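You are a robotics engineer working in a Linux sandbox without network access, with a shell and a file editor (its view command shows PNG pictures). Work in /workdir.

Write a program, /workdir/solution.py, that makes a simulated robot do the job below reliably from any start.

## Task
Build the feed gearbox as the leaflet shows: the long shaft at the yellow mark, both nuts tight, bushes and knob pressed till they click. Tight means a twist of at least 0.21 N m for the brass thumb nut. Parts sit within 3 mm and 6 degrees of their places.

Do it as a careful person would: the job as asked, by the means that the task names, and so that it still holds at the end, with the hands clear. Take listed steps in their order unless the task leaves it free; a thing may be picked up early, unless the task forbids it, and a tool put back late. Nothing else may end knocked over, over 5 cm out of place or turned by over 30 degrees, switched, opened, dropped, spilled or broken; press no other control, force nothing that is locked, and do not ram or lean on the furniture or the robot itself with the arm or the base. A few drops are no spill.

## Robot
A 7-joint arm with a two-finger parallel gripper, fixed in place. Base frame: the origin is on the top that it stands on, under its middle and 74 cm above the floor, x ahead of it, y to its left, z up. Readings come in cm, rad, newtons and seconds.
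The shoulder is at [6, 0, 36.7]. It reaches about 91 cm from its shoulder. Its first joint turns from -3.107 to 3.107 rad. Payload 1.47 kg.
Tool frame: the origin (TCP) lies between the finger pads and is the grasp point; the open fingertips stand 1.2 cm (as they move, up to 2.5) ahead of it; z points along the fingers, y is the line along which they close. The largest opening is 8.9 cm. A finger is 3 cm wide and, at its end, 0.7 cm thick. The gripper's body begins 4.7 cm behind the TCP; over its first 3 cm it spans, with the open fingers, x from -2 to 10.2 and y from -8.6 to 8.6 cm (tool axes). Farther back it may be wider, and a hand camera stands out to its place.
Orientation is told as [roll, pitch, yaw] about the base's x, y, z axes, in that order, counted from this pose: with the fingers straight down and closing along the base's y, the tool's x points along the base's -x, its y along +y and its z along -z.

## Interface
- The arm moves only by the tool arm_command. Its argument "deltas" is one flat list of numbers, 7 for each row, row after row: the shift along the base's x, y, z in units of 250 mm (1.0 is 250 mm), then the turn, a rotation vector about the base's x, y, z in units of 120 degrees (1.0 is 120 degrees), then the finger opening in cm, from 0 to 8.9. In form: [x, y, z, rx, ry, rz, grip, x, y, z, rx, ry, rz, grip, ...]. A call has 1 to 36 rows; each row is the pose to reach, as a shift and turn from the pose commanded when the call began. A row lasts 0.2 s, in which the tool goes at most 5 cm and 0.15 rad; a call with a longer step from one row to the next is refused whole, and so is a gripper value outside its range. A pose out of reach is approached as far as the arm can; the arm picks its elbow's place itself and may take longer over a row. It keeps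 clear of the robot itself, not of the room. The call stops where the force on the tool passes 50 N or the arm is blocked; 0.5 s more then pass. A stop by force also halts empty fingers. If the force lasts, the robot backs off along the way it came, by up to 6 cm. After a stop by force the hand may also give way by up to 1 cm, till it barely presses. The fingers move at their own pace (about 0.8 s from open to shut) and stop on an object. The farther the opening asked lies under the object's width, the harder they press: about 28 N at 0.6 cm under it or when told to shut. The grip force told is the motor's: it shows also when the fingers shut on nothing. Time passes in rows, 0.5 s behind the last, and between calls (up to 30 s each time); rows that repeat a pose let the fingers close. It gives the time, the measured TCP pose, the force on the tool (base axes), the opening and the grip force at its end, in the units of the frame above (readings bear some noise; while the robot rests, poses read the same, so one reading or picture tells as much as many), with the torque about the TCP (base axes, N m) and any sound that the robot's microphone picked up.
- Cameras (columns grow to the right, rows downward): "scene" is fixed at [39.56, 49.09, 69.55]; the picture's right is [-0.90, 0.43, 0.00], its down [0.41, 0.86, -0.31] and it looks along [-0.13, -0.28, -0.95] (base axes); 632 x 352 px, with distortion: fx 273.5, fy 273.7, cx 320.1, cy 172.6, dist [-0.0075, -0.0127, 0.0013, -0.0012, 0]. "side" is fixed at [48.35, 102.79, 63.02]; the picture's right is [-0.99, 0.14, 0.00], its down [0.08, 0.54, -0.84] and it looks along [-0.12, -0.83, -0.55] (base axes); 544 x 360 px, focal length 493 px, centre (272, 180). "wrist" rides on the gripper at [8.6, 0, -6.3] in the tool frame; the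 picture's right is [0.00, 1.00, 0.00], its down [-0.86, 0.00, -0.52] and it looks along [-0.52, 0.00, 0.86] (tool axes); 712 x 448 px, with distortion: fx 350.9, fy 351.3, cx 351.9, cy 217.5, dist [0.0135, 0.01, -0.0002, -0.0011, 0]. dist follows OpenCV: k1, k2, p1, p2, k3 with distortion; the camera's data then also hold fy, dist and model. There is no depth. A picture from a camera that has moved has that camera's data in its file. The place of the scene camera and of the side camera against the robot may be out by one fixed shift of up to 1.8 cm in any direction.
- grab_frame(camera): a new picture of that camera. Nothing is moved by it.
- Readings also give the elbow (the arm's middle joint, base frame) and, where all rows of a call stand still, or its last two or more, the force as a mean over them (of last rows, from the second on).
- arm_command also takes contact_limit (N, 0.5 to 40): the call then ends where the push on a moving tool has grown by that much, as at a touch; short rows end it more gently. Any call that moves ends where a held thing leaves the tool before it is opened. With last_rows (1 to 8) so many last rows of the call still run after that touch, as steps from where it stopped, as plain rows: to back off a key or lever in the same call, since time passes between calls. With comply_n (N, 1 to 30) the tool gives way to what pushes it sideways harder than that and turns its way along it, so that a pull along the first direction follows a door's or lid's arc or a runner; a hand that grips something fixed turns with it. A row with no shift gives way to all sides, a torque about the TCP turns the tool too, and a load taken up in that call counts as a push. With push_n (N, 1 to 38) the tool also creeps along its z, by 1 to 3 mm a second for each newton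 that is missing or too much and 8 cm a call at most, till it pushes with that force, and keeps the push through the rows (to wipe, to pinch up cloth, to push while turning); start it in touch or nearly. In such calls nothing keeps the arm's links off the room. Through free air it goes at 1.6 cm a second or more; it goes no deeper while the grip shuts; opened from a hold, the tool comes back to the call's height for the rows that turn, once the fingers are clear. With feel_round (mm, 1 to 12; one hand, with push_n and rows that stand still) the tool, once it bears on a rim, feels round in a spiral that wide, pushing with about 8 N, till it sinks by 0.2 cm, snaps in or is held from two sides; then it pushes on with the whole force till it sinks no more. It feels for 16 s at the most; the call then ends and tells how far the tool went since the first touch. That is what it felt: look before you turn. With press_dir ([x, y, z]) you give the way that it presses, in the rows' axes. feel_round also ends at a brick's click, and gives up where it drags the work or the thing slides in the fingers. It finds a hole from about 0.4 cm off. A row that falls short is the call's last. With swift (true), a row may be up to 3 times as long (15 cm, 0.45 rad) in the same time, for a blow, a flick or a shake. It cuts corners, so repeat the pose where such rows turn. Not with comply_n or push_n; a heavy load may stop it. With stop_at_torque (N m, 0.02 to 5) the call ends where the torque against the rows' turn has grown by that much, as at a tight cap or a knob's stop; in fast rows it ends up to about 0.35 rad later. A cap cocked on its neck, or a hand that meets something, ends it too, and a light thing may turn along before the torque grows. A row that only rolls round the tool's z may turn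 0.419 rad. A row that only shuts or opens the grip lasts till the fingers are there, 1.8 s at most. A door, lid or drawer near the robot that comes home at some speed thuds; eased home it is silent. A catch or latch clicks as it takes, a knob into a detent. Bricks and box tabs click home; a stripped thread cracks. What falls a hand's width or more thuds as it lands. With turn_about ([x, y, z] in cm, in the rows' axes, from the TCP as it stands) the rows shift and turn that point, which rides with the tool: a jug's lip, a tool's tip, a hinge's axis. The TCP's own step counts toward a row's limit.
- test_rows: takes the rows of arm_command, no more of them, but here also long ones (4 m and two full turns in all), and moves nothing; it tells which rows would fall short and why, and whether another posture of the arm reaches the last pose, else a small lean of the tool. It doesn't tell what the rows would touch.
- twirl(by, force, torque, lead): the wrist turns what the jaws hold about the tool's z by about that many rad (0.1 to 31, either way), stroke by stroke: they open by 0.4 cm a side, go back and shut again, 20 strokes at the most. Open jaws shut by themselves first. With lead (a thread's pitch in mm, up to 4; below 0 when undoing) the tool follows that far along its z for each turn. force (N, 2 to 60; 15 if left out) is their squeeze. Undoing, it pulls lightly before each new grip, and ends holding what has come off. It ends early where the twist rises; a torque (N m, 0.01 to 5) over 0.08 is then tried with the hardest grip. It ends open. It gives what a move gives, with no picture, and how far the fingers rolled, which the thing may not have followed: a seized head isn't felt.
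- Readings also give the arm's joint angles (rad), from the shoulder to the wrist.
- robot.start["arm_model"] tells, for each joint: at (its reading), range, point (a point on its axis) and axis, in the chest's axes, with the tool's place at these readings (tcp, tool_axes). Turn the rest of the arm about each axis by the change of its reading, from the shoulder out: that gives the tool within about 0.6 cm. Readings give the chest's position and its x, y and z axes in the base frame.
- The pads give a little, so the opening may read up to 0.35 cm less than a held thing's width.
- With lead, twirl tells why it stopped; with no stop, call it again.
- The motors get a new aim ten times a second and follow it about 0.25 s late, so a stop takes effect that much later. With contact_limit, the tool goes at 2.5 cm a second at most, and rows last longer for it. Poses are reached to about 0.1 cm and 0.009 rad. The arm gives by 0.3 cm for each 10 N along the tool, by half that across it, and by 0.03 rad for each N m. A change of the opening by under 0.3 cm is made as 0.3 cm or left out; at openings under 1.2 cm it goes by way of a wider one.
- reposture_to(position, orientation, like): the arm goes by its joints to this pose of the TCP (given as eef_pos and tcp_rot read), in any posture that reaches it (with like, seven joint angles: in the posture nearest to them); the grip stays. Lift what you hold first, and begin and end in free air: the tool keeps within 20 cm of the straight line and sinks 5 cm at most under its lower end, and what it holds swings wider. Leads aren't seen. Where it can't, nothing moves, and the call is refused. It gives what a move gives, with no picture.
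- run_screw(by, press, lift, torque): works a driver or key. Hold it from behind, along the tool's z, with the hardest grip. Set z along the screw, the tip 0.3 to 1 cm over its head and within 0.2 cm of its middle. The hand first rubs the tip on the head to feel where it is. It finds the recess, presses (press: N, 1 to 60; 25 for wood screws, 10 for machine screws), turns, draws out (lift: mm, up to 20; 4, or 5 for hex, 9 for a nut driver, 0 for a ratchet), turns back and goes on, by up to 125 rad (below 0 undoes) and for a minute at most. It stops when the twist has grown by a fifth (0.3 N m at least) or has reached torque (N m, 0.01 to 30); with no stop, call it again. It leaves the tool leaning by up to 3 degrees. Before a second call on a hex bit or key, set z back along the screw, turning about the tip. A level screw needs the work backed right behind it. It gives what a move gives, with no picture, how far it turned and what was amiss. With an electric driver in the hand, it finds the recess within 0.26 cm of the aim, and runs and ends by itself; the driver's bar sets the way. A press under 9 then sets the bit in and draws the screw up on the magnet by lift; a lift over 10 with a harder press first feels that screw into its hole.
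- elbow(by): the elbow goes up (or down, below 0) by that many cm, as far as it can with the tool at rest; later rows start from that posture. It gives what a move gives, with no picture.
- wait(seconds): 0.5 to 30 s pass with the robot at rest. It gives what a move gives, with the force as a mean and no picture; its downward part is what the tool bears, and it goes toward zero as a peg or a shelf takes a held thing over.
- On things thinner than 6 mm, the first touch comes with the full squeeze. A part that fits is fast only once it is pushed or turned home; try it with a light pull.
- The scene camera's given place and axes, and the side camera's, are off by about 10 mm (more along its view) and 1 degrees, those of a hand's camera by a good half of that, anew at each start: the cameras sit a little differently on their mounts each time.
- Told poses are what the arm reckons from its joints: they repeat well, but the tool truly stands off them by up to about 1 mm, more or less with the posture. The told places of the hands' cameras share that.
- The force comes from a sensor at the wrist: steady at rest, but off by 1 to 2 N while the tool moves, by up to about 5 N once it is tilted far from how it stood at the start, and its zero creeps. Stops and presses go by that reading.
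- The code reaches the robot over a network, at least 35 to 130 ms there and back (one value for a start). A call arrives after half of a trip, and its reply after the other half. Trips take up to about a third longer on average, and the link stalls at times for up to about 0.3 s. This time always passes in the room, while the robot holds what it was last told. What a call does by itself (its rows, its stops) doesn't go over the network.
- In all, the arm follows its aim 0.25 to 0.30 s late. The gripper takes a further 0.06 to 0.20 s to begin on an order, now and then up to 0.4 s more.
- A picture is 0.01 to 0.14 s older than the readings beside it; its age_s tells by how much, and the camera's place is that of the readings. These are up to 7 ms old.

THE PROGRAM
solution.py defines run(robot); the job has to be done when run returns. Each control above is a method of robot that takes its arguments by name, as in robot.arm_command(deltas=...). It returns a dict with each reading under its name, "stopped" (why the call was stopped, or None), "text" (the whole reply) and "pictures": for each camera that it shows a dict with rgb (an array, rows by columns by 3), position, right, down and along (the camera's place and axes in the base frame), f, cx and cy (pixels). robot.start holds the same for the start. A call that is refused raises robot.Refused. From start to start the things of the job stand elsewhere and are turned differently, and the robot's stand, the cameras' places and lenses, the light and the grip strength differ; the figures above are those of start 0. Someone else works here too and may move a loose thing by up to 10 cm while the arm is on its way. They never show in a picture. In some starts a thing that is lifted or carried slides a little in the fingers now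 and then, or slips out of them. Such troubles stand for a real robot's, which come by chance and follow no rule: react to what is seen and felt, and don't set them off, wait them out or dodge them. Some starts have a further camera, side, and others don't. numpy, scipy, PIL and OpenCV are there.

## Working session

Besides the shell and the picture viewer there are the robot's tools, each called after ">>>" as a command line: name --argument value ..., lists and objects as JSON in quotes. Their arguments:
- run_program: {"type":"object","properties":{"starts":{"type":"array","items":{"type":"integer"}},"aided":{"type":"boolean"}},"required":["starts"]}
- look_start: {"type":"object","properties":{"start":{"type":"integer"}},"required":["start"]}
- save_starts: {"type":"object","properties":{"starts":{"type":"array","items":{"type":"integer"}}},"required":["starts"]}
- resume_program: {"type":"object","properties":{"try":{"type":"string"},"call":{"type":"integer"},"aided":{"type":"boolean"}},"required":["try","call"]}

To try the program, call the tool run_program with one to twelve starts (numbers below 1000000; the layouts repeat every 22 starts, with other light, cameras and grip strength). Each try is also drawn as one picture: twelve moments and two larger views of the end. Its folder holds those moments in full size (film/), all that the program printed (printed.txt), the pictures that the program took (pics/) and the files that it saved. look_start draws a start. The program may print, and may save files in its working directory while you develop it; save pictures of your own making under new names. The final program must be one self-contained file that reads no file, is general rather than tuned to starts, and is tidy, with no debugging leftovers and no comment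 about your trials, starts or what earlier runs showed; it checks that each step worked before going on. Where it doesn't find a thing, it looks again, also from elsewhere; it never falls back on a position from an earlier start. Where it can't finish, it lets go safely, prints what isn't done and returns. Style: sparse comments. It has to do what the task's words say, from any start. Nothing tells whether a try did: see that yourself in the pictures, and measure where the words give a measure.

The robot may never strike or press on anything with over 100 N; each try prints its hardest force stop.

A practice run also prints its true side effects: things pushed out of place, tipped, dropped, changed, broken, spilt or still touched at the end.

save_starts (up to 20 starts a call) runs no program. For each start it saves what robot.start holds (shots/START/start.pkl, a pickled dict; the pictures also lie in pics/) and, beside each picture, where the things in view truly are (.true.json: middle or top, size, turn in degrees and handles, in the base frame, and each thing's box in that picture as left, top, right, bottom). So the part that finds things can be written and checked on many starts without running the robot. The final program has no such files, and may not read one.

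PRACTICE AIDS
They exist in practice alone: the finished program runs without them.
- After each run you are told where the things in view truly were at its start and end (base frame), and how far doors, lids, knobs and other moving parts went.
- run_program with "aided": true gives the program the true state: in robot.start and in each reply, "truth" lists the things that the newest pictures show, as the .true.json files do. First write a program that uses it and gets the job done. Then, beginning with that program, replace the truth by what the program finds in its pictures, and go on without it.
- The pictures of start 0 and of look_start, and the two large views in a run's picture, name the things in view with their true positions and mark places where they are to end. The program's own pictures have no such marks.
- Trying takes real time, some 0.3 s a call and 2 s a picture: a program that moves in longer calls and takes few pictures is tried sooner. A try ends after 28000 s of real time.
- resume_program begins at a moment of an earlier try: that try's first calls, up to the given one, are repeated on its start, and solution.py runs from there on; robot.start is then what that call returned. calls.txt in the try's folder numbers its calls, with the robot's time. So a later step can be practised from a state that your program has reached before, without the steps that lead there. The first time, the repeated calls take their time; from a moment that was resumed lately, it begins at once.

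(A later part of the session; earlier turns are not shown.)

```bash
cd /workdir && sed -n 290,384p src/c_parts.py; cat src/e_arm.py
```

```text
def recognise(kind, spot, places, views, others):
    """The score and the pose, in any attitude and with its middle near one of the places, that fit the views best."""
    def clash(pose):
        return max((other.encloses(pose(kind.body)).mean() for other in others), default=0)

    found, tried = [(0, None)], []
    for _, pose in matches(kind, spot, places, attitudes(kind), views):
        fresh = all(pose.R[:, 2] @ other.R[:, 2] < 0.9 or norm(pose.p - other.p) > 1.5 for other in tried)
        if len(tried) < 6 and fresh and clash(pose) < 0.25 and colour_share(kind, pose, views) > 0.25:
            tried.append(pose)
            middle, swings = pose(kind.middle), lattice(0.6 / kind.radius, 0.3 / kind.radius)
            turns = pose.R @ rot(swings[abs(swings[:, 0 if kind.bar else 2]) < 0.01])
            likeness, pose = matches(kind, middle, middle + lattice(1.2, 0.12), turns, views)[0]
            pose = refine(kind, pose, views)
            support = np.median([(edge_score(kind, [pose], [view])[0] + 0.5 * alike)
                                 * min(1, view.sees(pose(kind.body)).mean() / 0.75) for view, alike in zip(views, likeness)])
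            doubt = 2 * clash(pose) + 2 * max(0, -0.1 - kind.bottom(pose)) + 0.3 * (kind.teeth and pose.lean > 0.9)
            found.append((support - doubt, pose))
    return max(found, key=lambda entry: entry[0])


def refine(kind, pose, views):
    turn = 0.2 / kind.radius
    moves = [slide(axis, 0.12, 0.12) for axis in np.eye(3)] + [spin(axis, turn, turn) for axis in pose.R.T[:2]]
    if kind.teeth:
        pose = fit(kind, pose, views, [spin(pose.R[:, 2], PI / kind.teeth, PI / kind.teeth / 4)])[0]
    if kind.teeth or kind.bar:
        moves.append(spin(pose.R[:, 2], turn / 2, turn / 2))
    return fit(kind, pose, views, moves)[0]


class Plan:
    """The bench from above, as the views' colours at some heights."""
    STEP = 0.125

    def __init__(self, views, pose, half_x, half_y):
        self.views, self.levels = views, {}
        x, y = np.meshgrid(np.arange(-half_x, half_x, self.STEP), np.arange(-half_y, half_y, self.STEP))
        self.points = pose(np.dstack([x, y, 0 * x]))

    def level(self, z):
        if z not in self.levels:
            points = self.points + z * UP
            total = np.zeros(points.shape[:2] + (len(CHROMA),), np.float32)
            for view in self.views:
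                weight = (view.camera.p[2] / norm(view.camera.p - points)) ** 8
                total += view.sample(view.colours, view.project(points)) * np.float32(weight[..., None])
            self.levels[z] = total / (total.sum(2, keepdims=True) + 1e-9)
        return self.levels[z]

    def ring(self, image, inner, outer):
        n = int(outer / self.STEP) + 1
        far = np.hypot(*np.mgrid[-n:n + 1, -n:n + 1]) * self.STEP
        kernel = ((far >= inner) & (far <= outer)).astype(np.float32)
        return cv2.filter2D(image, -1, kernel / kernel.sum())

    def round_parts(self, kind):
        radius, _, top = kind.widest
        level = self.level(2.3 if top > 2 else 1.5)
        own = level[..., kind.colour]
        solid = radius - (0.6 if kind.teeth else 0.08)
        score = self.ring(own, kind.bore + 0.08, solid) - self.ring(own, radius + 0.15, radius + 0.5)
        if kind.teeth:
            score -= abs(self.ring(own, radius - 0.4, radius) - 0.55) * 0.7
        elif kind.bore:
            score -= 0.6 * self.ring(own, 0, kind.bore - 0.15)
        score *= np.minimum(self.ring(level[..., MAT], radius + 0.3, radius + 1.2) / 0.25, 1)
        peaks = (score > 0.25) & (score == ndimage.maximum_filter(score, 17))
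        return [(float(value), upright(*point[:2])) for value, point in zip(score[peaks], self.points[peaks])]

    def bars(self, kind):
        x, y, top = kind.bar
        level = self.level(2.3 if top > 2 else 1.0)
        own = level[..., WOOD] + level[..., COPPER] if kind.colour == WOOD else level[..., BLUE]
        own, mat = (cv2.resize(image, None, fx=0.5, fy=0.5, interpolation=cv2.INTER_AREA)
                    for image in (own, level[..., MAT]))
        n = int((x + 1.5) / self.STEP / 2)
        v, u = np.mgrid[-n:n + 1, -n:n + 1] * self.STEP * 2
        best = (0.0, None)
        across = self.points[0, 1] - self.points[0, 0]
        for angle in np.arange(0, PI, 3 * DEG):
            c, s = math.cos(angle), math.sin(angle)
            out = np.maximum(abs(u * c + v * s) - x, abs(v * c - u * s) - y)
            inner, outer = (np.float32(mask) / mask.sum() for mask in (out < 0, (out > 0.2) & (out < 1)))
            score = cv2.filter2D(own, -1, inner - outer) * np.minimum(cv2.filter2D(mat, -1, outer) / 0.3, 1)
            _, value, _, (i, j) = cv2.minMaxLoc(score)
            if value > best[0]:
                place = self.points[2 * j:2 * j + 2, 2 * i:2 * i + 2].mean((0, 1))
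                best = value, upright(*place[:2], 0, angle + math.atan2(across[1], across[0]))
        return [best] if best[0] > 0.45 else []

    def find(self, kind):
        return sorted(self.bars(kind) if kind.bar else self.round_parts(kind), key=lambda found: -found[0])


def skin(low, high, step):
    """Points on the faces of a box."""
    axes = [np.linspace(a, b, max(2, math.ceil((b - a) / step) + 1)) for a, b in zip(low, high)]
    grid = np.stack(np.meshgrid(*axes), -1).reshape(-1, 3)
    return grid[((grid == low) | (grid == high)).any(1)]


@lru_cache(None)
def hand_points(opening):
    """The outside of the fingers, the gripper, the camera and the wrist, in the tool's axes."""
    finger = skin((-1, 0, 0), (1, 1, 1), 0.34)[:, :2]
    finger = np.unique(finger[(abs(finger[:, 0]) == 1) | (finger[:, 1] % 1 == 0)], axis=0)
    parts = [skin((-3.9, -5.7, -15.5), (3.9, 5.7, -8), 1.5), skin((-2, -5.7, -8), (2, 5.7, -4.7), 0.9),
             skin((-6, -2, -13), (-3.5, 2, -8), 1.3), skin((3, -2.2, -10.5), (11.5, 2.2, -6), 1.1)]
    parts += [circle(16) * 4.4 - z * UP for z in range(16, 27, 2)]
    for depth in (0, 0.3, 0.6, 1, 1.5, 2, 2.6, 3.2, 3.8, 4.4, 5, 5.7, 6.5, 7.5, 8.5, 10):
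        thickness = np.interp(depth, [0, 1, 3.5, 5, 6.5], [0.7, 1.3, 2.0, 3.3, 4.4])
        layer = np.c_[1.5 * finger[:, 0], opening / 2 + thickness * finger[:, 1], np.full(len(finger), -depth)]
        parts += [layer * [1, side, 1] + fingertip(opening) * UP for side in (-1, 1)]
    return np.vstack(parts)


class Kinematics:
    def __init__(self, start):
        model, chest = start['arm_model'], np.array(start['chest position'], float)
        self.at, self.limits = np.array(model['at']), np.array(model['range'])
        self.points, self.axes = np.array(model['point']) + chest, np.array(model['axis'], float)
        self.axes /= norm(self.axes)[:, None]
        self.tool = Pose(np.array(model['tcp']) + chest, np.array(model['tool_axes'], float).T)

    def forward(self, q):
        link, points, axes = ORIGIN, [], []
        for point, axis, turn in zip(self.points, self.axes, rot(self.axes * (q - self.at)[:, None])):
            points.append(link(point))
            axes.append(link.R @ axis)
            link = link @ Pose(point - turn @ point, turn)
        return link @ self.tool, np.array(points), np.array(axes)

    def solve(self, pose):
        """The joint angles with the elbow upright, or None near a limit or with the arm stretched or leaning back."""
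        wrist = pose(0, 0, -24.7)
        if norm(wrist - SHOULDER) > 73:
            return None
        q = np.array([azimuth(wrist), 0.4, 0, 2.0, 0, 0.8, wrap(azimuth(wrist) - pose.yaw - PI)])
        stiff = np.array([0, 0, 9e-4, 0, 1e-6, 0, 0])
        for _ in range(40):
            tool, points, axes = self.forward(q)
            error = np.r_[(pose.p - tool.p) / 20, rotvec(pose.R @ tool.R.T)]
            jacobian = np.r_[np.cross(axes, tool.p - points).T / 20, axes.T]
            step = np.linalg.solve(jacobian.T @ jacobian + np.diag(stiff + 1e-4), jacobian.T @ error - stiff * q)
            q = q + step * min(1, 0.4 / (abs(step).max() + 1e-9))
            if abs(step).max() < 2e-3:
                break
        q[6] = wrap(q[6])
        spare = np.minimum(q - self.limits[:, 0], self.limits[:, 1] - q)
        easy = (spare > [0.1, 0.1, 2.5, 0.08, 1, 0.1, 0.3]).all() and q[1] > -0.7 and q[3] > 0.75
        return q if easy and norm(error) < 0.005 else None


class Arm:
    def __init__(self, robot):
        self.robot, self.state = robot, robot.start
        self.kinematics = Kinematics(robot.start)
        self.aim, self.opening, self.mount, self.clicked = self.tool, 8.9, np.zeros(6), False

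    @property
    def tool(self):
        turn = Rotation.from_euler('xyz', self.state['tcp_rot']).as_matrix()
        return Pose(np.array(self.state['eef_pos'], float), turn @ TOOL_DOWN)

    @property
    def width(self):
        return max(self.state['gripper_width'], 0)

    def call(self, control, aim=None, **arguments):
        """Runs a control. Tells whether it ran to its end."""
        self.state = getattr(self.robot, control)(**arguments)
        self.clicked |= any(line.startswith('heard') and ('snap' in line or 'click' in line)
                            for line in self.state['text'].splitlines())
        through = not self.state['stopped'] and 'out of reach' not in self.state['text']
        self.aim = aim if aim and through else self.tool
        return through

    def rows(self, poses, **options):
        deltas = [np.r_[(pose.p - self.aim.p) / 25, rotvec(pose.R @ self.aim.R.T) / (120 * DEG), self.opening]
                  for pose in poses]
        aim = None if 'push_n' in options else poses[-1]
        return self.call('arm_command', aim, deltas=np.ravel(deltas).tolist(), **options)

    def move(self, pose, step=2.5, **options):
        start, turn = self.aim, rotvec(pose.R @ self.aim.R.T)
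        count = max(1, math.ceil(norm(pose.p - start.p) / step), math.ceil(norm(turn) / 0.1))
        poses = [Pose(start.p + (pose.p - start.p) * share, rot(turn * share) @ start.R)
                 for share in np.linspace(0, 1, count + 1)[1:]] + [pose]
        return all(self.rows(poses[i:i + 36], **options) for i in range(0, len(poses), 36))

    def stay(self, count=2, **options):
        return self.rows([self.aim] * count, **options)

    def grip(self, opening):
        self.opening = float(np.clip(opening, 0, 8.9))
        self.stay(3)

    def jump(self, pose, q):
        angles = Rotation.from_matrix(pose.R @ TOOL_DOWN).as_euler('xyz')
        if not self.call('reposture_to', pose, position=pose.p.tolist(), orientation=angles.tolist(), like=q.tolist()):
            raise Trouble('the arm was stopped on its way')

    def look(self):
        for _ in range(4):
            before = self.tool
            self.stay()
            if norm(self.tool(CAMERA_IN_TOOL) - before(CAMERA_IN_TOOL)) < 0.15:
                break
        return View(self.robot.grab_frame(camera='wrist')['pictures']['wrist'], self.tool, self.width, self.mount)
```

```bash
cd /workdir && cat src/f_hand.py
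```

```text
# For each kind: its width between the pads, and how far above its bottom the fingertips reach.
GRIPS = {BUSH: (2.4, 1.6), WASHER: (2.4, -0.15), SPACER: (2.0, 0.35), NUT: (2.8, 0.42), KNOB: (3.0, 1.2),
         SMALL_GEAR: (3.37, 0.4), LARGE_GEAR: (5.4, 0.4), SHORT_SHAFT: (1.1, 3.2), LONG_SHAFT: (1.1, 3.2),
         BRIDGE: (3.0, 0.25)}
TILTS = np.array([0, 8, -8, 16, -16, 24, -24, 32, -32, 40]) * DEG
STEEP_TILTS = np.array([-37, 46, 52, 57]) * DEG
DETOURS = ((6, 0), (16, 0), (6, 10), (16, 18), (28, 8))
HOVER, ABOVE_ALL, RELEASE = 12.5, 33.0, 0.7
Grip = namedtuple('Grip', 'width waist depth')
Grasp = namedtuple('Grasp', 'grip tool near hover opening')


def ranked(options):
    """Each option yields its costs one by one while it is checked, and returns a result if it passes."""
    queue = [(0.0, i, option) for i, option in enumerate(options)]
    while queue:
        cost, i, option = heapq.heappop(queue)
        try:
            heapq.heappush(queue, (cost + next(option), i, option))
        except StopIteration as end:
            if end.value:
                yield cost, end.value


def cheapest(options):
    return next(ranked(options), (math.inf, None))


def headings(part):
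    """The headings at which the pads meet flats, two teeth, or just the round side."""
    kind, yaw, axis = part.kind, part.pose.yaw, part.pose.R[:, 2]
    if kind.bar:
        return math.atan2(*part.pose.R[1::-1, 0]) + np.arange(2) * PI
    if kind.teeth and part.pose.lean < 0.35:
        return yaw + (np.arange(kind.teeth) + 0.5) * 2 * PI / kind.teeth
    if kind in SHAFTS and part.standing:
        return yaw + (np.arange(6) + 0.5) * PI / 3
    turns = np.arange(36) * PI / 18
    return math.atan2(axis[1], axis[0]) * (not part.standing) + turns[abs(np.sin(turns)) * norm(axis[:2]) < 0.2]


def grips(part):
    """Where the pads can bear: on the widest ring and, once a part has fallen over, on any long one."""
    def waist(low, high):
        return np.array([(x, 0, z) for x in (range(-9, 10) if kind.bar else [0]) for z in np.linspace(low, high, 11)])

    kind, (width, reach) = part.kind, GRIPS[part.kind]
    widest = waist(0, kind.height) if kind.bar else waist(*kind.widest[1:])
    yield Grip(width, widest, widest[:, 2].mean() - reach)
    for radius, low, high in () if part.standing or kind.teeth else sorted(kind.rings)[:-1]:
        if high - low > 1.1:
            yield Grip(2 * radius, waist(low, high), 0.45)


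def grasp_pose(part, grip, heading, tilt, offset, deeper):
    axes, thin = tool_axes(heading, tilt), part.kind in (WASHER, *SHAFTS)
    anchor = part.pose(grip.waist.mean(0)) - UP * (grip.depth + deeper)
    tool = Pose(anchor - axes @ [offset - np.clip(tilt / (30 * DEG), -0.8, 0.8), 0, fingertip(grip.width)], axes)
    lowest = min(tool(x, 0, fingertip(grip.width - 0.3))[2] for x in (-1.5, 1.5))
    return tool.moved(UP * max(0, (0.08 if thin else 0.2) - lowest))


def held_as(part, grip, tool):
    """The part's pose in the tool's axes, once the pads have centred it and squared it up."""
    hold, waist = tool.inverse() @ part.pose, grip.waist.mean(0)
    axis = hold.R[:, 2] * [1, 0, 1] / norm(hold.R[::2, 2])
    if part.kind.teeth or (part.kind in SHAFTS and part.standing):
        R = turned_to(hold.R, axis)
    else:
        R = np.c_[np.cross([0, 1, 0], axis), [0, 1, 0], axis]
    return Pose(hold(waist) * [1, 0, 1] - R @ waist, R)


def bite(kind, grip, hold):
    """How far inside the pads' edges the part is held; nothing if they would meet a wider ring first."""
    x, _, z = hold(grip.waist).T
    wider = [shape for shape in kind.solids(hold) if shape[2] > grip.width / 2 + 0.06]
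    if any(distance(hand_points(grip.width), shape).min() < 0.12 for shape in wider):
        return 0
    return np.minimum(1.5 - abs(x), fingertip(grip.width) - z).max()


def sunk(tool, opening):
    """How much higher the hand would have to be to keep off the bench."""
    points = hand_points(opening)
    return (np.minimum(0.04 + 0.15 * (fingertip(opening) - points[:, 2]), 0.8) - tool(points)[:, 2]).max()


def resting(kind, hold, span):
    """The ways to put a held part on the mat, each with its cost: standing, else lying, else upside down."""
    rests = ([(90, 30, 20), (0, 6, 30)] if kind in SHAFTS else [(0, 0, 0)] if kind.bar else
             [(0, 12, 0), (90, 18, 20), (180, 12, 40)] if kind is BUSH else [(0, 18, 0), (90, 12, 20), (180, 12, 40)])
    swivel = math.atan2(-hold.R[0, 2], -hold.R[2, 2])
    for lean, (rest, slack, cost) in product(range(-180, 180, 6), rests):
        tilt = wrap(lean * DEG - swivel)
        off = abs((min(abs(lean), 180 - abs(lean)) if kind.reversible else abs(lean)) - rest)
        if off <= slack and STEEP_TILTS[0] <= tilt <= STEEP_TILTS[-1]:
            pose = Pose(np.zeros(3), tool_axes(0, tilt) @ hold.R)
            pose = pose.moved(-pose(kind.middle) * [1, 1, 0] - UP * kind.bottom(pose))
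            fall = max(0, sunk(pose @ hold.inverse(), span + RELEASE) + 0.01)
            if fall < (1.0 if rest == 90 else 0.3):
                yield cost + 0.2 * off + 3 * max(0, abs(tilt) - 0.4) + 8 * fall, pose.moved(UP * fall)


def wrist_turn(tool):
    return abs(wrap(azimuth(tool.p) - tool.yaw - PI))


class Hand:
    """Plans and makes the arm's moves about the bench."""

    def __init__(self, arm, bench):
        self.arm, self.bench = arm, bench
        self.held, self.hold, self.span, self.missed = None, None, 0.0, []

    def posture(self, tool):
        q = self.arm.kinematics.solve(tool)
        if q is not None:
            joints = self.arm.kinematics.forward(q)[1]
            wrist = min(self.bench.room_at(joints[4:5])[0], joints[4, 2] - 2,
                        *(distance(joints[4], shape) for shape in STAND))
            if wrist > 6 and distance(joints[2:4], POLE).min() > 6:
                return q
        return None

    def can_follow(self, *tools):
        """Whether the arm gets along these poses in straight lines without swinging its elbow."""
        halfway = [Pose((a.p + b.p) / 2, a.R) for a, b in zip(tools, tools[1:])]
        return all(q is not None and abs(q[4]) < 0.8 for q in map(self.posture, [*tools, *halfway]))

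    def clear_between(self, q0, q1):
        gauge, points = self.bench.gauge(self.held), hand_points(round(self.arm.width, 1))[::3]
        if self.held:
            points = np.vstack([points] + [corners(shape, 0) for shape in Part(self.held.kind, self.hold).solids()])
        shares = np.linspace(0, 1, 6 + int(8 * abs(q1 - q0).max()))
        tools = [self.arm.kinematics.forward(q0 + (q1 - q0) * share)[0] for share in shares]
        lowest = min(tools[0].p[2], tools[-1].p[2]) - 4.5
        return all((tool.p[2] > lowest or lowest > ABOVE_ALL) and gauge(tool(points)) > min(1.5, 0.3 + 8 * min(share, 1 - share))
                   for tool, share in zip(tools[1:-1], shares[1:-1]))

    def route(self, goal):
        """The stops of a clear way by the joints, each with its posture, or None."""
        def detours(pose):
            inward = -yawed(azimuth(pose.p))[:, 0]
            plumb = Pose(pose.p + 10 * UP + np.clip(norm((pose.p - SHOULDER)[:2]) - 45, -10, 20) * inward, tool_axes(pose.yaw))
            return [pose.moved(up * UP + back * inward) for up, back in DETOURS] + [plumb]

        poses = [self.arm.aim, goal] + detours(self.arm.aim) + detours(goal)
        posture = lru_cache(None)(lambda i: self.posture(poses[i]) if i else np.array(self.arm.state['joint angles']))
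        clear = lru_cache(None)(lambda i, j: self.clear_between(posture(i), posture(j)))

        def option(*stops):
            yield sum(10 + norm(poses[i].p - poses[j].p) for i, j in zip((0, *stops), stops))
            if all(posture(i) is not None for i in stops) and all(map(clear, (0, *stops), stops)):
                return [(poses[i], posture(i)) for i in stops]

        first, last = np.arange(2, len(poses)).reshape(2, -1)
        ways = [()] + [(i,) for i in (*first, *last)] + list(product(first, last))
        return cheapest(option(*way, 1) for way in ways)[1]

    def try_travel(self, tool):
        stops = self.route(tool)
        try:
            for stop in stops or ():
                self.arm.jump(*stop)
        except self.arm.robot.Refused:
            return False
        return bool(stops)

    def travel(self, tool):
        if not self.try_travel(tool):
            raise Trouble('there is no clear way for the arm')

    def look_at(self, target, away, heading=None, pitch=88):
        """A view of the target, from as nearly above as the arm can manage."""
        usual = azimuth(target) + PI if heading is None else heading
        gauge, points = self.bench.gauge(), hand_points(round(self.arm.width, 1))
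        options = product((0, -12, 12, -24, 24, -36), (0, 30, -30, 60, -60, 90, -90, 130, -130), away + np.array([0, 6, 14]))
        for lean, turn, far in sorted(options, key=lambda o: abs(o[0]) + 0.15 * abs(o[1]) + 2.5 * o[2]):
            axes = tool_axes(usual + turn * DEG, (pitch + lean - 59) * DEG)
            tool = Pose(target - axes @ (CAMERA_IN_TOOL + far * np.array([-0.52, 0, 0.86])), axes)
            if gauge(tool(points)) > 1.5 and self.posture(tool) is not None and self.try_travel(tool):
                return self.arm.look()
        raise Trouble('there is no place to look from')

    def placings(self, part, hold, span, targets):
        """Those of the targets, each a cost and a pose of the part, that the hand can serve; the cheapest first."""
        gauge = self.bench.gauge(part)

        def option(cost, target):
            tool = target @ hold.inverse()
            yield cost + 0.3 * wrist_turn(tool)
            gap = min(gauge(tool(hand_points(opening))) for opening in (span, span + RELEASE))
            if gap > 0.12 and sunk(tool, span + RELEASE) <= 0:
                yield 4 * max(0, 0.6 - gap)
                if self.can_follow(tool, tool.moved(UP * (HOVER - target.p[2]))):
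                    return target

        return ranked(option(*target) for target in targets)

    def placing(self, part, hold, span, targets):
        return next(self.placings(part, hold, span, targets), (math.inf, None))

    def plan_grasp(self, part, later):
        """The cheapest grasp and its cost; `later` gives the cost of what follows from a way of holding the part."""
        kind, gauge, costs = part.kind, self.bench.gauge(part), {}
        levels = part.pose(kind.hull)[:, 2]

        def option(grip, heading, tilt, offset, deeper):
            yield (4 * abs(tilt) + abs(offset) * (0.5 if kind.bar else 2) + 3 * abs(deeper)
                   + 20 * (grip.width < 1))
            tool, width = grasp_pose(part, grip, heading, tilt, offset, deeper), grip.width
            skew = abs(tool.R[:, 1] @ part.pose.R[:, 2])
            if skew > 0.5 or norm(tool(0, 0, -24.7) - SHOULDER) > 71:
                return None
            yield 0.2 * wrist_turn(tool) + 10 * skew + 3 * sum(
                norm(rotvec(tool.R @ old.R.T)) < 0.3 and norm(tool.p - old.p) < 1.5 for old in self.missed)
            hold = held_as(part, grip, tool)
            key = tuple(np.r_[width, hold.p, hold.R[0]].round(2))
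            if key not in costs:
                depth = bite(kind, grip, hold)
                sound = depth > 0.22 and sunk(tool, width) <= 0
                costs[key] = 12 * max(0, 0.55 - depth) + later(hold, width) if sound else math.inf
            if costs[key] == math.inf:
                return None
            yield costs[key]
            gaps = {extra: min(gauge(tool(hand_points(width + extra))), 0.7) for extra in (1.1, 0.6)}
            extra = max(gaps, key=lambda extra: gaps[extra] + 0.5 * extra)
            gap = min(gaps[extra], gauge(tool(hand_points(width))))
            if gap < 0.08:
                return None
            yield 5 * max(0, 0.7 - gap) + 2 * (1.1 - extra)
            low = levels.max() - tool(0, 0, fingertip(width))[2] + 1.2
            back, rest = tool.R[:, 2] / tool.R[2, 2], max(HOVER - levels.min() - low, 0.8)
            for first, second in [(UP, UP), (UP, back)] + [(back, back)] * bool(levels.min() < 0.3):
                path = [tool.moved(first * low + second * rest * share) for share in (0, 0.5, 1)]
                clear = all(gauge(pose(hand_points(width + extra))) > 0.15 for pose in path)
                if clear and self.can_follow(tool, path[0], path[-1]):
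                    return Grasp(grip, tool, path[0], path[-1], width + extra)

        offsets = np.arange(-3, 4) * 1.5 if kind.bar else np.arange(-2, 3) * 0.4 if part.standing else np.arange(-4, 5) * 0.4
        tilts = TILTS if part.standing else np.r_[TILTS, STEEP_TILTS]
        depths = (0, 0.4, -0.28) if part.stray else (0,)
        return cheapest(option(*choice) for choice in product(grips(part), headings(part), tilts, offsets, depths))

    def shove(self, part):
        """Pushes a part that the fingers can't get round to where it has more room."""
        arm, gauge, points = self.arm, self.bench.gauge(part), hand_points(0)
        hull, middle = part.pose(part.kind.hull), part.pose(part.kind.middle)
        body = hull[hull[:, 2] > hull[:, 2].min() + 0.2]

        def option(bearing, length, turn, aside, level):
            way, across = yawed(bearing).T[:2]
            yield 0.3 * length + abs(aside) + level + 6 * (2 - gauge(body + way * length)) + 3 * sum(
                norm(old.p - middle) < 3 and old.R[:, 0] @ way > 0.8 for old in self.missed)
            if min(gauge(body + way * far) for far in np.arange(0.5, length)) < min(gauge(body), 0) - 0.1:
                return None
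            tip = middle + way * (((hull - middle) @ way).min() - 2) + across * aside
            start = Pose(tip, tool_axes(bearing + turn)).at_height(hull[:, 2].min() + level + fingertip(0))
            end = start.moved(way * (length + 0.5))
            path = [start.moved(way * far) for far in np.arange(0, length + 1)] + [start.moved(UP * z) for z in (2, 5, 9)]
            clear = level < np.ptp(hull[:, 2]) - 0.2 and all(gauge(tool(points)) > 0.12 for tool in path)
            if clear and self.bench.lookup(self.bench.top, end.p[None])[0] > 5 and self.can_follow(path[-1], start, end):
                return path[-1], start, end, Pose(middle, yawed(bearing))

        along = math.atan2(*part.pose.R[1::-1, 2])
        plan = cheapest(option(*choice) for choice in product(
            along + np.arange(24) * PI / 12, (2.5, 5, 9), np.arange(4) * PI / 2, (0, 0.6, -0.6, 1.2, -1.2), (0.15, 0.5, 1.1)))[1]
        if not plan:
            raise Trouble(f'the {part.kind.name} lies where the fingers cannot get at it')
        hover, start, end, tried = plan
        note('shove', self.bench.housing.local(start.p).round(1), self.bench.housing.local(end.p).round(1))
        self.missed.append(tried)
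        arm.grip(0)
        self.travel(hover)
        if arm.move(start, 0.5, contact_limit=4):
            arm.move(end, 0.5, contact_limit=6)
        part.pose = part.pose.moved(arm.aim.p * [1, 1, 0] - start.p * [1, 1, 0])
        self.rise()

    def straddle(self, part, grasp):
        """Brings the open fingers round a part. Returns the grasp, corrected by a close look."""
        arm, planned = self.arm, part.pose
        note('grasp', part.kind.name, grasp.tool.p, grasp.tool.yaw / DEG, math.asin(grasp.tool.R[2, 0]) / DEG, grasp.opening, bite(part.kind, grasp.grip, held_as(part, grasp.grip, grasp.tool)), grasp.grip.width)
        self.missed.append(grasp.tool)
        self.travel(grasp.hover)
        arm.grip(grasp.opening)
        if not arm.move(grasp.near, contact_limit=6):
            raise Trouble(f'something is in the way of the {part.kind.name}')
        self.bench.locate(part, arm.look(), 0.32)
        tag('near', part)
        tool, near, hover = (part.pose @ planned.inverse() @ pose for pose in (grasp.tool, grasp.near, grasp.hover))
        arm.move(near)
        for _ in range(2):
            arm.move(tool, 0.4, contact_limit=4)
            if norm(arm.aim.p - tool.p) < 0.25:
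                return grasp._replace(tool=tool, near=near, hover=hover)
        raise Trouble(f'the fingers met something beside the {part.kind.name}')

    def pick(self, part, grasp):
        arm, grasp, width = self.arm, self.straddle(part, grasp), grasp.grip.width
        arm.grip(width - 0.8)
        if not -0.35 < arm.width - width < 0.3:
            raise Trouble(f'the fingers missed the {part.kind.name}')
        self.held, self.hold, self.span = part, held_as(part, grasp.grip, arm.tool), width
        if not arm.move(grasp.near, 0.5, contact_limit=14):
            self.held = None
            raise Trouble(f'the {part.kind.name} is stuck')
        self.missed.pop()
        arm.move(grasp.hover)
        self.check_held()

    def holding(self):
        return self.held and self.arm.width > max(self.span - 0.55, 0.3)

    def check_held(self):
        if not self.holding():
            raise Trouble(f'the {self.held.kind.name} slipped out of the fingers')

    def has_swivelled(self):
        """Looks how the part sits in the fingers by now."""
        view, before = self.arm.look(), self.hold
        self.check_held()
        tag('held', Part(self.held.kind, view.tool @ self.hold))
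        self.hold = fit_held(self.held.kind, before, view)
        return not np.allclose(self.hold.R, before.R)

    def put(self, pose, step=0.2, limit=6):
        """Takes the held part to a pose, or as far as it goes. Returns the pose, shifted to where it got."""
        self.arm.move(pose @ self.hold.inverse(), step, contact_limit=limit)
        self.check_held()
        return Pose(self.arm.tool(self.hold.p), pose.R)

    def sink(self, pose, z):
        """Lowers the held part, giving way to what guides it, till it stays caught or rests at about z."""
        last, pose = math.inf, self.put(pose.at_height(z - 0.3), limit=3)
        while z + 0.1 < pose.p[2] < last - 0.1:
            last, pose = pose.p[2], self.put(pose.at_height(z - 0.3))
        note('sink', z, pose.p[2], self.bench.housing.local(pose.p)[:2])
        return pose

    def seat(self, pose, z, nudges, slack=0.5):
        """Lowers the part to z. Where it catches, it is lifted and tried with the nudges for that height."""
        caught = None
        while (pose := self.sink(pose, z)).p[2] > z + slack:
            if not caught or pose.p[2] < caught.p[2] - 0.3:
                caught, ways = pose, iter(nudges(pose.p[2]))
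            nudge = next(ways, None)
            if not nudge:
                return None
            self.put(pose.moved(0.2 * UP))
            pose = nudge(caught).at_height(pose.p[2] + 0.2)
            self.put(pose)
        return pose

    def hover_over(self, targets):
        """Carries the held part over the first of some poses that can be reached, if any."""
        for _, target in islice(targets, 5):
            if self.try_travel(target.at_height(HOVER) @ self.hold.inverse()):
                return target
        return None

    def let_go(self):
        self.arm.grip(self.arm.width + RELEASE)
        self.held = None
        self.rise()

    def rise(self, height=HOVER + 2.5):
        arm = self.arm
        arm.move(arm.aim.moved(UP * 1.5), 0.75)
        tops = [arm.aim.moved(way * max(height - arm.aim.p[2], 0)) for way in (UP, arm.aim.R[:, 2] / arm.aim.R[2, 2])]
        arm.move(next((top for top in tops if self.can_follow(arm.aim, top)), arm.aim))

    def press(self, top, heading):
        """Presses on a point with the closed fingertips till something clicks."""
        arm = self.arm
        tool = Pose(top + UP * fingertip(0), tool_axes(heading))
        arm.grip(0)
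        self.travel(tool.moved(UP * max(HOVER - top[2], 3)))
        arm.move(tool.moved(UP * 1.2), contact_limit=8)
        arm.move(tool.moved(UP * -0.3), 0.15, contact_limit=3)
        note('touch', arm.tool.p[2] - tool.p[2])
        for force in (15, 25, 32, 38):
            if not arm.clicked:
                arm.stay(5, push_n=force)
        note('pressed', arm.tool.p[2] - tool.p[2], arm.clicked)
        self.rise()
```

```bash
cd /workdir && cat src/g_job.py
```

```text
# Heights of each part's bottom: where it ends, and where it first meets its place.
Step = namedtuple('Step', 'kind at seat entry')
LOWER, UPPER, SHOULDERS = 3.3, 4.9, 6.5
TIPS = {A: 10.0, B: 7.9, C: 7.9}
STEPS = ([Step(BUSH, at, 1.05, PLATE_Z) for at in (A, B, C)]
         + [Step(kind, at, 1.02, LOWER) for kind, at in ((LONG_SHAFT, A), (SHORT_SHAFT, B), (SHORT_SHAFT, C))]
         + [Step(kind, at, LOWER, TIPS[at]) for kind, at in ((SMALL_GEAR, A), (LARGE_GEAR, B), (SPACER, C))]
         + [Step(kind, at, UPPER, TIPS[at]) for kind, at in ((SPACER, A), (SMALL_GEAR, B), (LARGE_GEAR, C))]
         + [Step(WASHER, at, SHOULDERS, TIPS[at]) for at in (A, B, C)]
         + [Step(BRIDGE, B, 7.0, TIPS[A])] + [Step(NUT, at, 8.0, 8.7) for at in STUDS] + [Step(KNOB, A, 8.72, TIPS[A])])
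LOOSE = (BUSH, SPACER, NUT, KNOB, SMALL_GEAR, LARGE_GEAR, BRIDGE)
DRIVEN = (BUSH, NUT, KNOB)
SURVEY = ((-24, 10), (-6, 12), (12, 12), (30, 10), (30, -8), (10, -8), (-8, -8), (-28, -8))
AROUND = ((0, 95), (80, 59), (0, 55), (-80, 59))
SHIFTS = ((0.2, 0), (-0.2, 0), (0, 0.18), (0, -0.18), (0.4, 0), (-0.4, 0), (0.25, 0.18), (-0.25, -0.18),
          (0.25, -0.18), (-0.25, 0.18), (0.6, 0), (-0.6, 0), (0.8, 0), (-0.8, 0))
TWISTS = (3, -3, 6, -6, 9, -9, 14, -14, 20, -20, 27, -27)
NUT_TORQUE, NUT_PITCH_MM = 0.3, 1.25
PARKING_COST, ATTEMPTS = 3.0, 16
SURE, LIKELY, FAINT = 0.68, 0.56, 0.42


def turns_of(pose, count=24):
    return [pose @ upright(0, 0, 0, 2 * PI * i / count) for i in range(count)]


class Job:
    def __init__(self, robot):
        self.arm = Arm(robot)
        self.hand = Hand(self.arm, Bench(ORIGIN))
        self.fitted, self.first_views, self.parkings = {}, [], []

    @property
    def bench(self):
        return self.hand.bench

    def find_housing(self):
        self.arm.move(self.arm.aim.at_height(max(self.arm.aim.p[2], ABOVE_ALL + 6)))
        for bearing, radius in ((20, 48), (55, 48), (-15, 48), (20, 62), (90, 48), (-50, 48)):
            axes = tool_axes(bearing * DEG + PI, 20 * DEG)
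            camera = upright(*SHOULDER[:2], 48, bearing * DEG)(radius, 0, 0)
            if self.hand.try_travel(Pose(camera - axes @ CAMERA_IN_TOOL, axes)):
                view = self.arm.look()
                housing = find_housing(view)
                if housing:
                    return view, housing
        raise Trouble('the housing is nowhere to be seen')

    def calibrate(self, views):
        guesses = [(view, find_housing(view)) for view in views]
        self.arm.mount, housing, misfit = calibrate(*zip(*[pair for pair in guesses if pair[1]]))
        note('calibrated', self.arm.mount, housing.p, housing.yaw / DEG, misfit)
        for view in views:
            view.correct(self.arm.mount)
        self.hand.bench = Bench(housing)
        return housing

    def survey(self, turn=0.0, pitch=88):
        """Views of the bench round the housing, with further ones where the fingers hid it."""
        housing, views = self.bench.housing, []
        targets = [housing(x, y, 0) for x, y in SURVEY]
        unseen = housing(np.mgrid[-32:35:2, -14:19:2, 1:2].reshape(3, -1).T)
        unseen = unseen[distance(unseen + 7 * UP, STAND[0]) > 3]
        for _ in range(len(SURVEY) + 4):
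            if not targets and len(unseen) < 3:
                break
            target = targets.pop(0) if targets else unseen[(cdist(unseen, unseen) < 10).sum(1).argmax()]
            with suppress(Trouble):
                views.append(self.hand.look_at(target, 42, azimuth(target) + PI + turn, pitch))
                steep = norm(views[-1].camera.p - unseen) < 1.3 * views[-1].camera.p[2]
                unseen = unseen[~(steep & views[-1].sees(unseen[:, None] + 2 * circle(6)).all(1))]
        note('surveyed', len(views), len(unseen))
        return views

    def set_up(self):
        self.arm.grip(0)
        first, housing = self.find_housing()
        self.hand.bench = Bench(housing)
        views = [first] + self.survey()
        housing = self.calibrate(views)
        close = [self.hand.look_at(housing(0, y, PLATE_Z), away, housing.yaw + turn * DEG, pitch) for y, away, turn, pitch
                 in ((5, 25, 180, 68), (-3, 25, 180, 68), (0, 22, 270, 59), (0, 22, 90, 64))]
        self.calibrate(views + close + close)
        bench, self.first_views = self.bench, views[1:]
        for turn in (0.7, -0.7, None):
            bench.fixtures += bench.take_stock(views, set(SOCKETS) - {fixture.kind for fixture in bench.fixtures})
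            for part in bench.take_stock(views, set(self.missing()) & set(LOOSE)):
                if part.kind in self.missing():
                    bench.parts.append(part)
            if turn is None or (len(bench.fixtures) == len(SOCKETS) and not set(self.missing()) & set(LOOSE)):
                break
            views += self.survey(turn, 75)
        if len(bench.fixtures) < len(SOCKETS):
            raise Trouble('the shaft rack or the washer strip is nowhere to be seen')
        bench.parts += [Part(kind, fixture.pose @ upright(x, 0, z), home=fixture)
                        for fixture in bench.fixtures for x, z, kind in SOCKETS[fixture.kind]]
        bench.carve(views)
        note('found', [(p.kind.name, bench.housing.local(p.pose.p)[:2].round(1).tolist()) for p in bench.parts if not p.fitted], 'missing', [k.name for k in self.missing()])

    def missing(self):
        return list(Counter(step.kind for step in STEPS) - Counter(part.kind for part in self.bench.parts))

    def examine(self, spot, kinds):
        """Looks at a spot from several sides. Returns how surely one of these kinds lies there, and the part."""
        away, views = 28 if any(kind.radius > 4 for kind in kinds) else 23, []
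        for turn, pitch in AROUND:
            with suppress(Trouble):
                views.append(self.hand.look_at(spot, away, azimuth(spot) + PI + turn * DEG, pitch))
        return self.bench.identify(spot, kinds, views) if len(views) > 1 else (0, None)

    def search(self, turn=0.0):
        """Looks the bench over for parts that are not where they were, and sees how they lie."""
        bench, hand = self.bench, self.hand
        self.arm.grip(0)
        if not hand.route(self.first_views[0].tool):
            hand.rise(ABOVE_ALL)
        views = self.survey(turn, 75) if turn else [
            self.arm.look() for before in self.first_views if hand.try_travel(before.tool)]
        for part in [part for part in bench.parts if not part.fitted and not part.home]:
            if not bench.still_there(part, views):
                bench.forget(part)
        if not self.missing():
            return
        pairs = [(view, min(self.first_views, key=lambda old: norm(old.camera.p - view.camera.p))) for view in views]
        spots = bench.new_things(pairs, self.missing())[:8]
        spots += [part.pose(part.kind.middle) for part in bench.take_stock(views, set(self.missing()) & set(LOOSE))][:4]
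        spots.sort(key=lambda spot: min((norm(spot - place) for place in bench.last_seen), default=0))
        note('spots', [bench.housing.local(s).round(1).tolist() for s in spots], [k.name for k in self.missing()])
        spots[2:2], visited, best = bench.last_seen[::-1], [], (0, None)
        while spots and self.missing() and len(visited) < 14:
            spot = spots.pop(0)
            if all(norm((spot - other)[:2]) > 1.5 for other in visited):
                visited.append(spot)
                score, part = self.examine(spot, self.missing())
                if score > SURE:
                    bench.add(part)
                elif score > FAINT:
                    spots.insert(0, part.pose(part.kind.middle))
                    best = max(best, (score, part), key=lambda found: found[0])
        if best[0] > LIKELY and best[1].kind in self.missing():
            bench.add(best[1])
        if not self.missing():
            bench.last_seen.clear()
            bench.carve(views)

    def inspect(self, part):
        top = part.pose(0, 0, part.kind.height / (1 if part.standing else 2))
        view = self.hand.look_at(top, 28 if part.kind.bar else 23)
        tag('inspect', part)
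        self.bench.locate(part, view, 0.4)
        if part.kind.teeth and part.standing:
            part.pose = face_flat(part.kind, part.pose, view)

    def place(self, step):
        return self.bench.housing @ upright(step.at, 0, step.seat)

    def shaft(self, step):
        return next(part for done, part in self.fitted.items() if done.kind in SHAFTS and done.at == step.at)

    def meshing(self, step, yaw):
        """The nearest yaw at which a gear's teeth fall between those of its mate."""
        for done, mate in self.fitted.items():
            if done.kind.teeth and done.seat == step.seat:
                line = self.bench.housing.yaw + (0 if step.at > done.at else PI)
                phase = mate.kind.teeth * (mate.pose.yaw - line) + step.kind.teeth * (yaw - line - PI) - PI
                return yaw - wrap(phase) / step.kind.teeth
        return yaw

    def targets(self, step, part, hold):
        """The poses in which a part that is held like this may be let go, with their costs."""
        place = self.place(step).moved(UP * {WASHER: 0.35, BUSH: 0.2, NUT: 0.3}.get(step.kind, 0))
        askew = hold.lean > (0.04 if step.kind is NUT else 17 * DEG) or (step.kind is NUT and abs(hold.p[0]) > 0.15)
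        if step.kind in SHAFTS and hold.R[2, 2] < -0.5:
            return [(0, pose) for pose in turns_of(place)]
        if askew or not part.standing:
            return []
        if step.kind.teeth:
            turns = [(yaw, self.meshing(step, yaw)) for yaw in self.shaft(step).pose.yaw + np.arange(6) * PI / 3]
            return [(abs(meshed - yaw) * (20 if step.seat == UPPER else 1), upright(*place.p, meshed))
                    for yaw, meshed in turns]
        return [(0, pose) for pose in turns_of(place, 2 if step.kind.bar else 24)]

    def nudges(self, step, height):
        """Small changes of a part's pose that may free it where it has caught."""
        along = yawed(self.arm.aim.yaw)[:2, :2]
        if height > step.entry - 0.6:
            return [lambda pose, shift=shift: pose.moved(np.r_[along @ shift, 0]) for shift in SHIFTS]
        if step.kind.teeth:
            return [lambda pose, turn=turn: pose @ upright(0, 0, 0, turn * DEG) for turn in TWISTS]
        if step.kind.bar:
            pivot = self.bench.housing @ upright(A, 0)
            return [lambda pose, turn=turn: pivot @ upright(0, 0, 0, turn * DEG) @ pivot.inverse() @ pose
                    for turn in (0.8, -0.8, 1.6, -1.6)]
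        return [lambda pose, shift=shift: pose.moved(np.r_[along @ shift / 2, 0]) for shift in SHIFTS[:4]]

    def park(self, step):
        """Puts the held part on an open stretch of the mat, in the way that best suits the next grasp."""
        hand, part, kind = self.hand, self.hand.held, self.hand.held.kind
        ways = list(resting(kind, hand.hold, hand.span))
        part.home, part.stray = None, True

        def option(rank, spot, side):
            yield rank + 8 * sum(norm(spot - used) < 4 for used in self.parkings)
            outward, across, _ = yawed(azimuth(spot)).T
            poses = [(cost, turn @ pose) for cost, pose in ways for turn in turns_of(upright(*spot, azimuth(spot)))]
            cost, target = hand.placing(part, hand.hold, hand.span, [
                (cost + 4 * abs(pose.R[:, 2] @ across), pose) for cost, pose in poses if side * pose.R[:, 2] @ outward > -0.35])
            yield cost
            if target and target.lean > 0.5 and kind is step.kind and kind in SHAFTS:
                flat = kind.laid(target, target.R[:, 2] * [1, 1, 0])
                part.pose = flat.moved(-UP * kind.bottom(flat))
                yield min(self.plan(step, part)[0], 40)
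            return target

        spots = enumerate(self.bench.open_spots(part))
        target = hand.hover_over(ranked(option(*spot, side) for spot in spots for side in (1, -1)))
        if target:
            self.parkings.append(target(kind.middle) * [1, 1, 0])
            hand.put(target.moved(UP), 2, 8)
        if not target or hand.sink(target, target.p[2]).p[2] > target.p[2] + 2.2:
            raise Trouble(f'there is no room to put the {kind.name} down')
        note('parked', kind.name, math.acos(np.clip(target.R[2, 2], -1, 1)) / DEG, math.asin((target @ hand.hold.inverse()).R[2, 0]) / DEG)
        part.pose = target
        hand.let_go()
        self.bench.forget(part)
        self.arm.grip(0)
        score, part = self.examine(target(kind.middle), [kind])
        if score > LIKELY:
            self.bench.add(part)

    def insert(self, step, target):
        """Lowers the held part onto its seat. Returns its pose there, or None if it stays caught."""
        hand, nudges = self.hand, partial(self.nudges, step)
        if step.kind.teeth:
            turn = wrap(self.shaft(step).pose.yaw - target.yaw, PI / 3)
            note('turn', turn / DEG)
            target = target @ upright(0, 0, 0, turn)
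            hand.put(target.at_height(step.entry + 0.5))
            target = hand.seat(target, step.seat + 1.62, nudges)
            if not target:
                return None
            target = target @ upright(0, 0, 0, self.meshing(step, target.yaw) - target.yaw)
            hand.put(target.at_height(step.seat + 1.32))
        z = {WASHER: step.seat + 0.6, NUT: step.entry}.get(step.kind, step.seat)
        return hand.seat(target, z, nudges, 1.4 if step.kind in SHAFTS else 0.5)

    def tighten(self):
        arm = self.arm
        self.hand.held = None
        for _ in range(4):
            arm.call('twirl', by=31, force=15, torque=NUT_TORQUE, lead=NUT_PITCH_MM)
            arm.opening = arm.width
            if arm.state['stopped']:
                break
        tight = 'torque asked' in (arm.state['stopped'] or '')
        self.hand.rise()
        if not tight:
            raise Trouble('the thumb nut did not come tight')

    def press(self, part):
        usual = azimuth(part.pose.p) + PI
        heading = usual + wrap(self.bench.housing.yaw - usual, PI)
        for _ in range(3):
            self.hand.press(part.pose(0, 0, part.kind.height), heading)
            if self.arm.clicked:
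                return
        raise Trouble(f'the {part.kind.name} did not click')

    def plan(self, step, part):
        def later(hold, span):
            parking = min((cost for cost, _ in resting(part.kind, hold, span)), default=math.inf)
            targets = self.targets(step, part, hold) if part.kind is step.kind else []
            return min(PARKING_COST + parking, self.hand.placing(part, hold, span, targets)[0])

        return self.hand.plan_grasp(part, later)

    def make_room(self, step, part):
        """Sets a neighbour aside, or else pushes the part clear."""
        def gap(other):
            return min(distance(part.pose(part.kind.hull), shape).min() for shape in other.solids())

        others = [other for other in self.bench.parts if other is not part and not (other.fitted or other.home)]
        for other in sorted((other for other in others if gap(other) < 2.5), key=gap):
            self.inspect(other)
            if grasp := self.plan(step, other)[1]:
                self.hand.pick(other, grasp)
                return self.park(step)
        self.hand.shove(part)
        raise Trouble(f'the {part.kind.name} had to be pushed clear')

    def transfer(self, step, part):
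        """Takes a part to its place, or else a stage nearer to it. Tells whether it got there."""
        hand = self.hand
        self.inspect(part)
        cost, grasp = self.plan(step, part)
        note('plan', cost)
        if not grasp:
            part.hemmed_in += 1
            if part.hemmed_in > 1:
                self.make_room(step, part)
            return False
        hand.pick(part, grasp)
        for _ in range(2):
            target = hand.hover_over(hand.placings(part, hand.hold, hand.span, self.targets(step, part, hand.hold)))
            if not target:
                self.park(step)
                return False
            if not hand.has_swivelled():
                break
        hand.put(target.at_height(step.entry + 0.7), 2, 8)
        self.arm.clicked = False
        pose = self.insert(step, target)
        if not pose:
            raise Trouble(f'the {step.kind.name} does not go into its place')
        part.pose, part.home = upright(*self.place(step).p, pose.yaw), None
        if step.kind.teeth:
            self.shaft(step).pose = upright(*self.shaft(step).pose.p, pose.yaw)
        if step.kind is not NUT:
            hand.let_go()
        return True

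    def in_place(self, step, part):
        """Whether a part sits on its seat, or over it and ready to be driven home."""
        x, y, z = self.place(step).local(part.pose.p)
        return part.pose.R[2, 2] > 0.995 and math.hypot(x, y) < 0.3 and z < (0.9 if step.kind in DRIVEN else 0.25)

    def confirm(self, part):
        views = (self.hand.look_at(part.pose(part.kind.middle), 24, azimuth(part.pose.p) + PI + turn, 55) if turn
                 else self.arm.look() for turn in (0, 0.8, -0.8))
        if not any(is_at(part.kind, part.pose, view) for view in views):
            raise Trouble(f'the {part.kind.name} is not in its place')
        tag('fitted', part)

    def attempt(self, step, part):
        seen_there = self.in_place(step, part)
        if not seen_there and not self.transfer(step, part):
            return
        if step.kind is NUT:
            if seen_there:
                grasp = self.hand.plan_grasp(part, lambda hold, _: 0 if self.targets(step, part, hold) else math.inf)[1]
                if not grasp:
                    raise Trouble('the fingers cannot get at the thumb nut')
                self.hand.straddle(part, grasp)
            self.tighten()
        part.pose = upright(*self.place(step).p, part.pose.yaw)
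        if step.kind in (BUSH, KNOB):
            self.press(part)
        elif step.kind is NUT or not seen_there:
            self.confirm(part)
        part.fitted, self.fitted[step] = True, part

    def free_hand(self, step):
        """What the hand still holds goes on the mat; what it has lost is noted as last seen under it."""
        hand, part = self.hand, self.hand.held
        if hand.holding():
            hand.put((self.arm.aim @ hand.hold).at_height(HOVER), 1, 15)
            return self.park(step)
        if part:
            pose = self.arm.aim @ hand.hold
            part.pose = pose.at_height(self.bench.ground(pose.p[None])[0])
            self.bench.forget(part)
        hand.let_go()

    def do(self, step):
        doubtful, turns = None, [0.0, 0.7, -0.7, 1.4]
        self.arm.clicked, self.parkings = False, []
        for _ in range(ATTEMPTS):
            try:
                if doubtful:
                    self.bench.forget(doubtful)
                    self.free_hand(step)
                    doubtful = None
                    self.search()
                parts = [part for part in self.bench.parts if part.kind is step.kind and not part.fitted]
                if not parts and not turns:
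                    break
                if not parts:
                    self.search(turns.pop(0))
                    continue
                doubtful = min(parts, key=lambda part: (
                    not self.in_place(step, part), part.hemmed_in, not part.stray, norm(part.pose.p - self.bench.housing.p)))
                self.attempt(step, doubtful)
                doubtful = None
            except (Trouble, self.arm.robot.Refused) as trouble:
                note('TROUBLE', trouble)
            if step in self.fitted:
                return
        raise Trouble(f'the {step.kind.name} could not be fitted')

    def withdraw(self):
        with suppress(Trouble, self.arm.robot.Refused):
            if self.hand.holding():
                self.free_hand(STEPS[0])
        with suppress(Trouble, self.arm.robot.Refused):
            if self.hand.holding():
                self.hand.put((self.arm.aim @ self.hand.hold).at_height(0), 0.5, 4)
            self.hand.let_go()
            self.hand.look_at(self.bench.housing.p, 38)


def run(robot):
    job = Job(robot)
    try:
        job.set_up()
        for step in STEPS:
            job.do(step)
        print('The gearbox is built.')
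    except (Trouble, robot.Refused) as trouble:
        left = Counter(step.kind.name for step in STEPS if step not in job.fitted)
        print(f'Stopped, as {trouble}. Not fitted:', ', '.join(f'{count} x {name}' for name, count in left.items()))
    job.withdraw()
```

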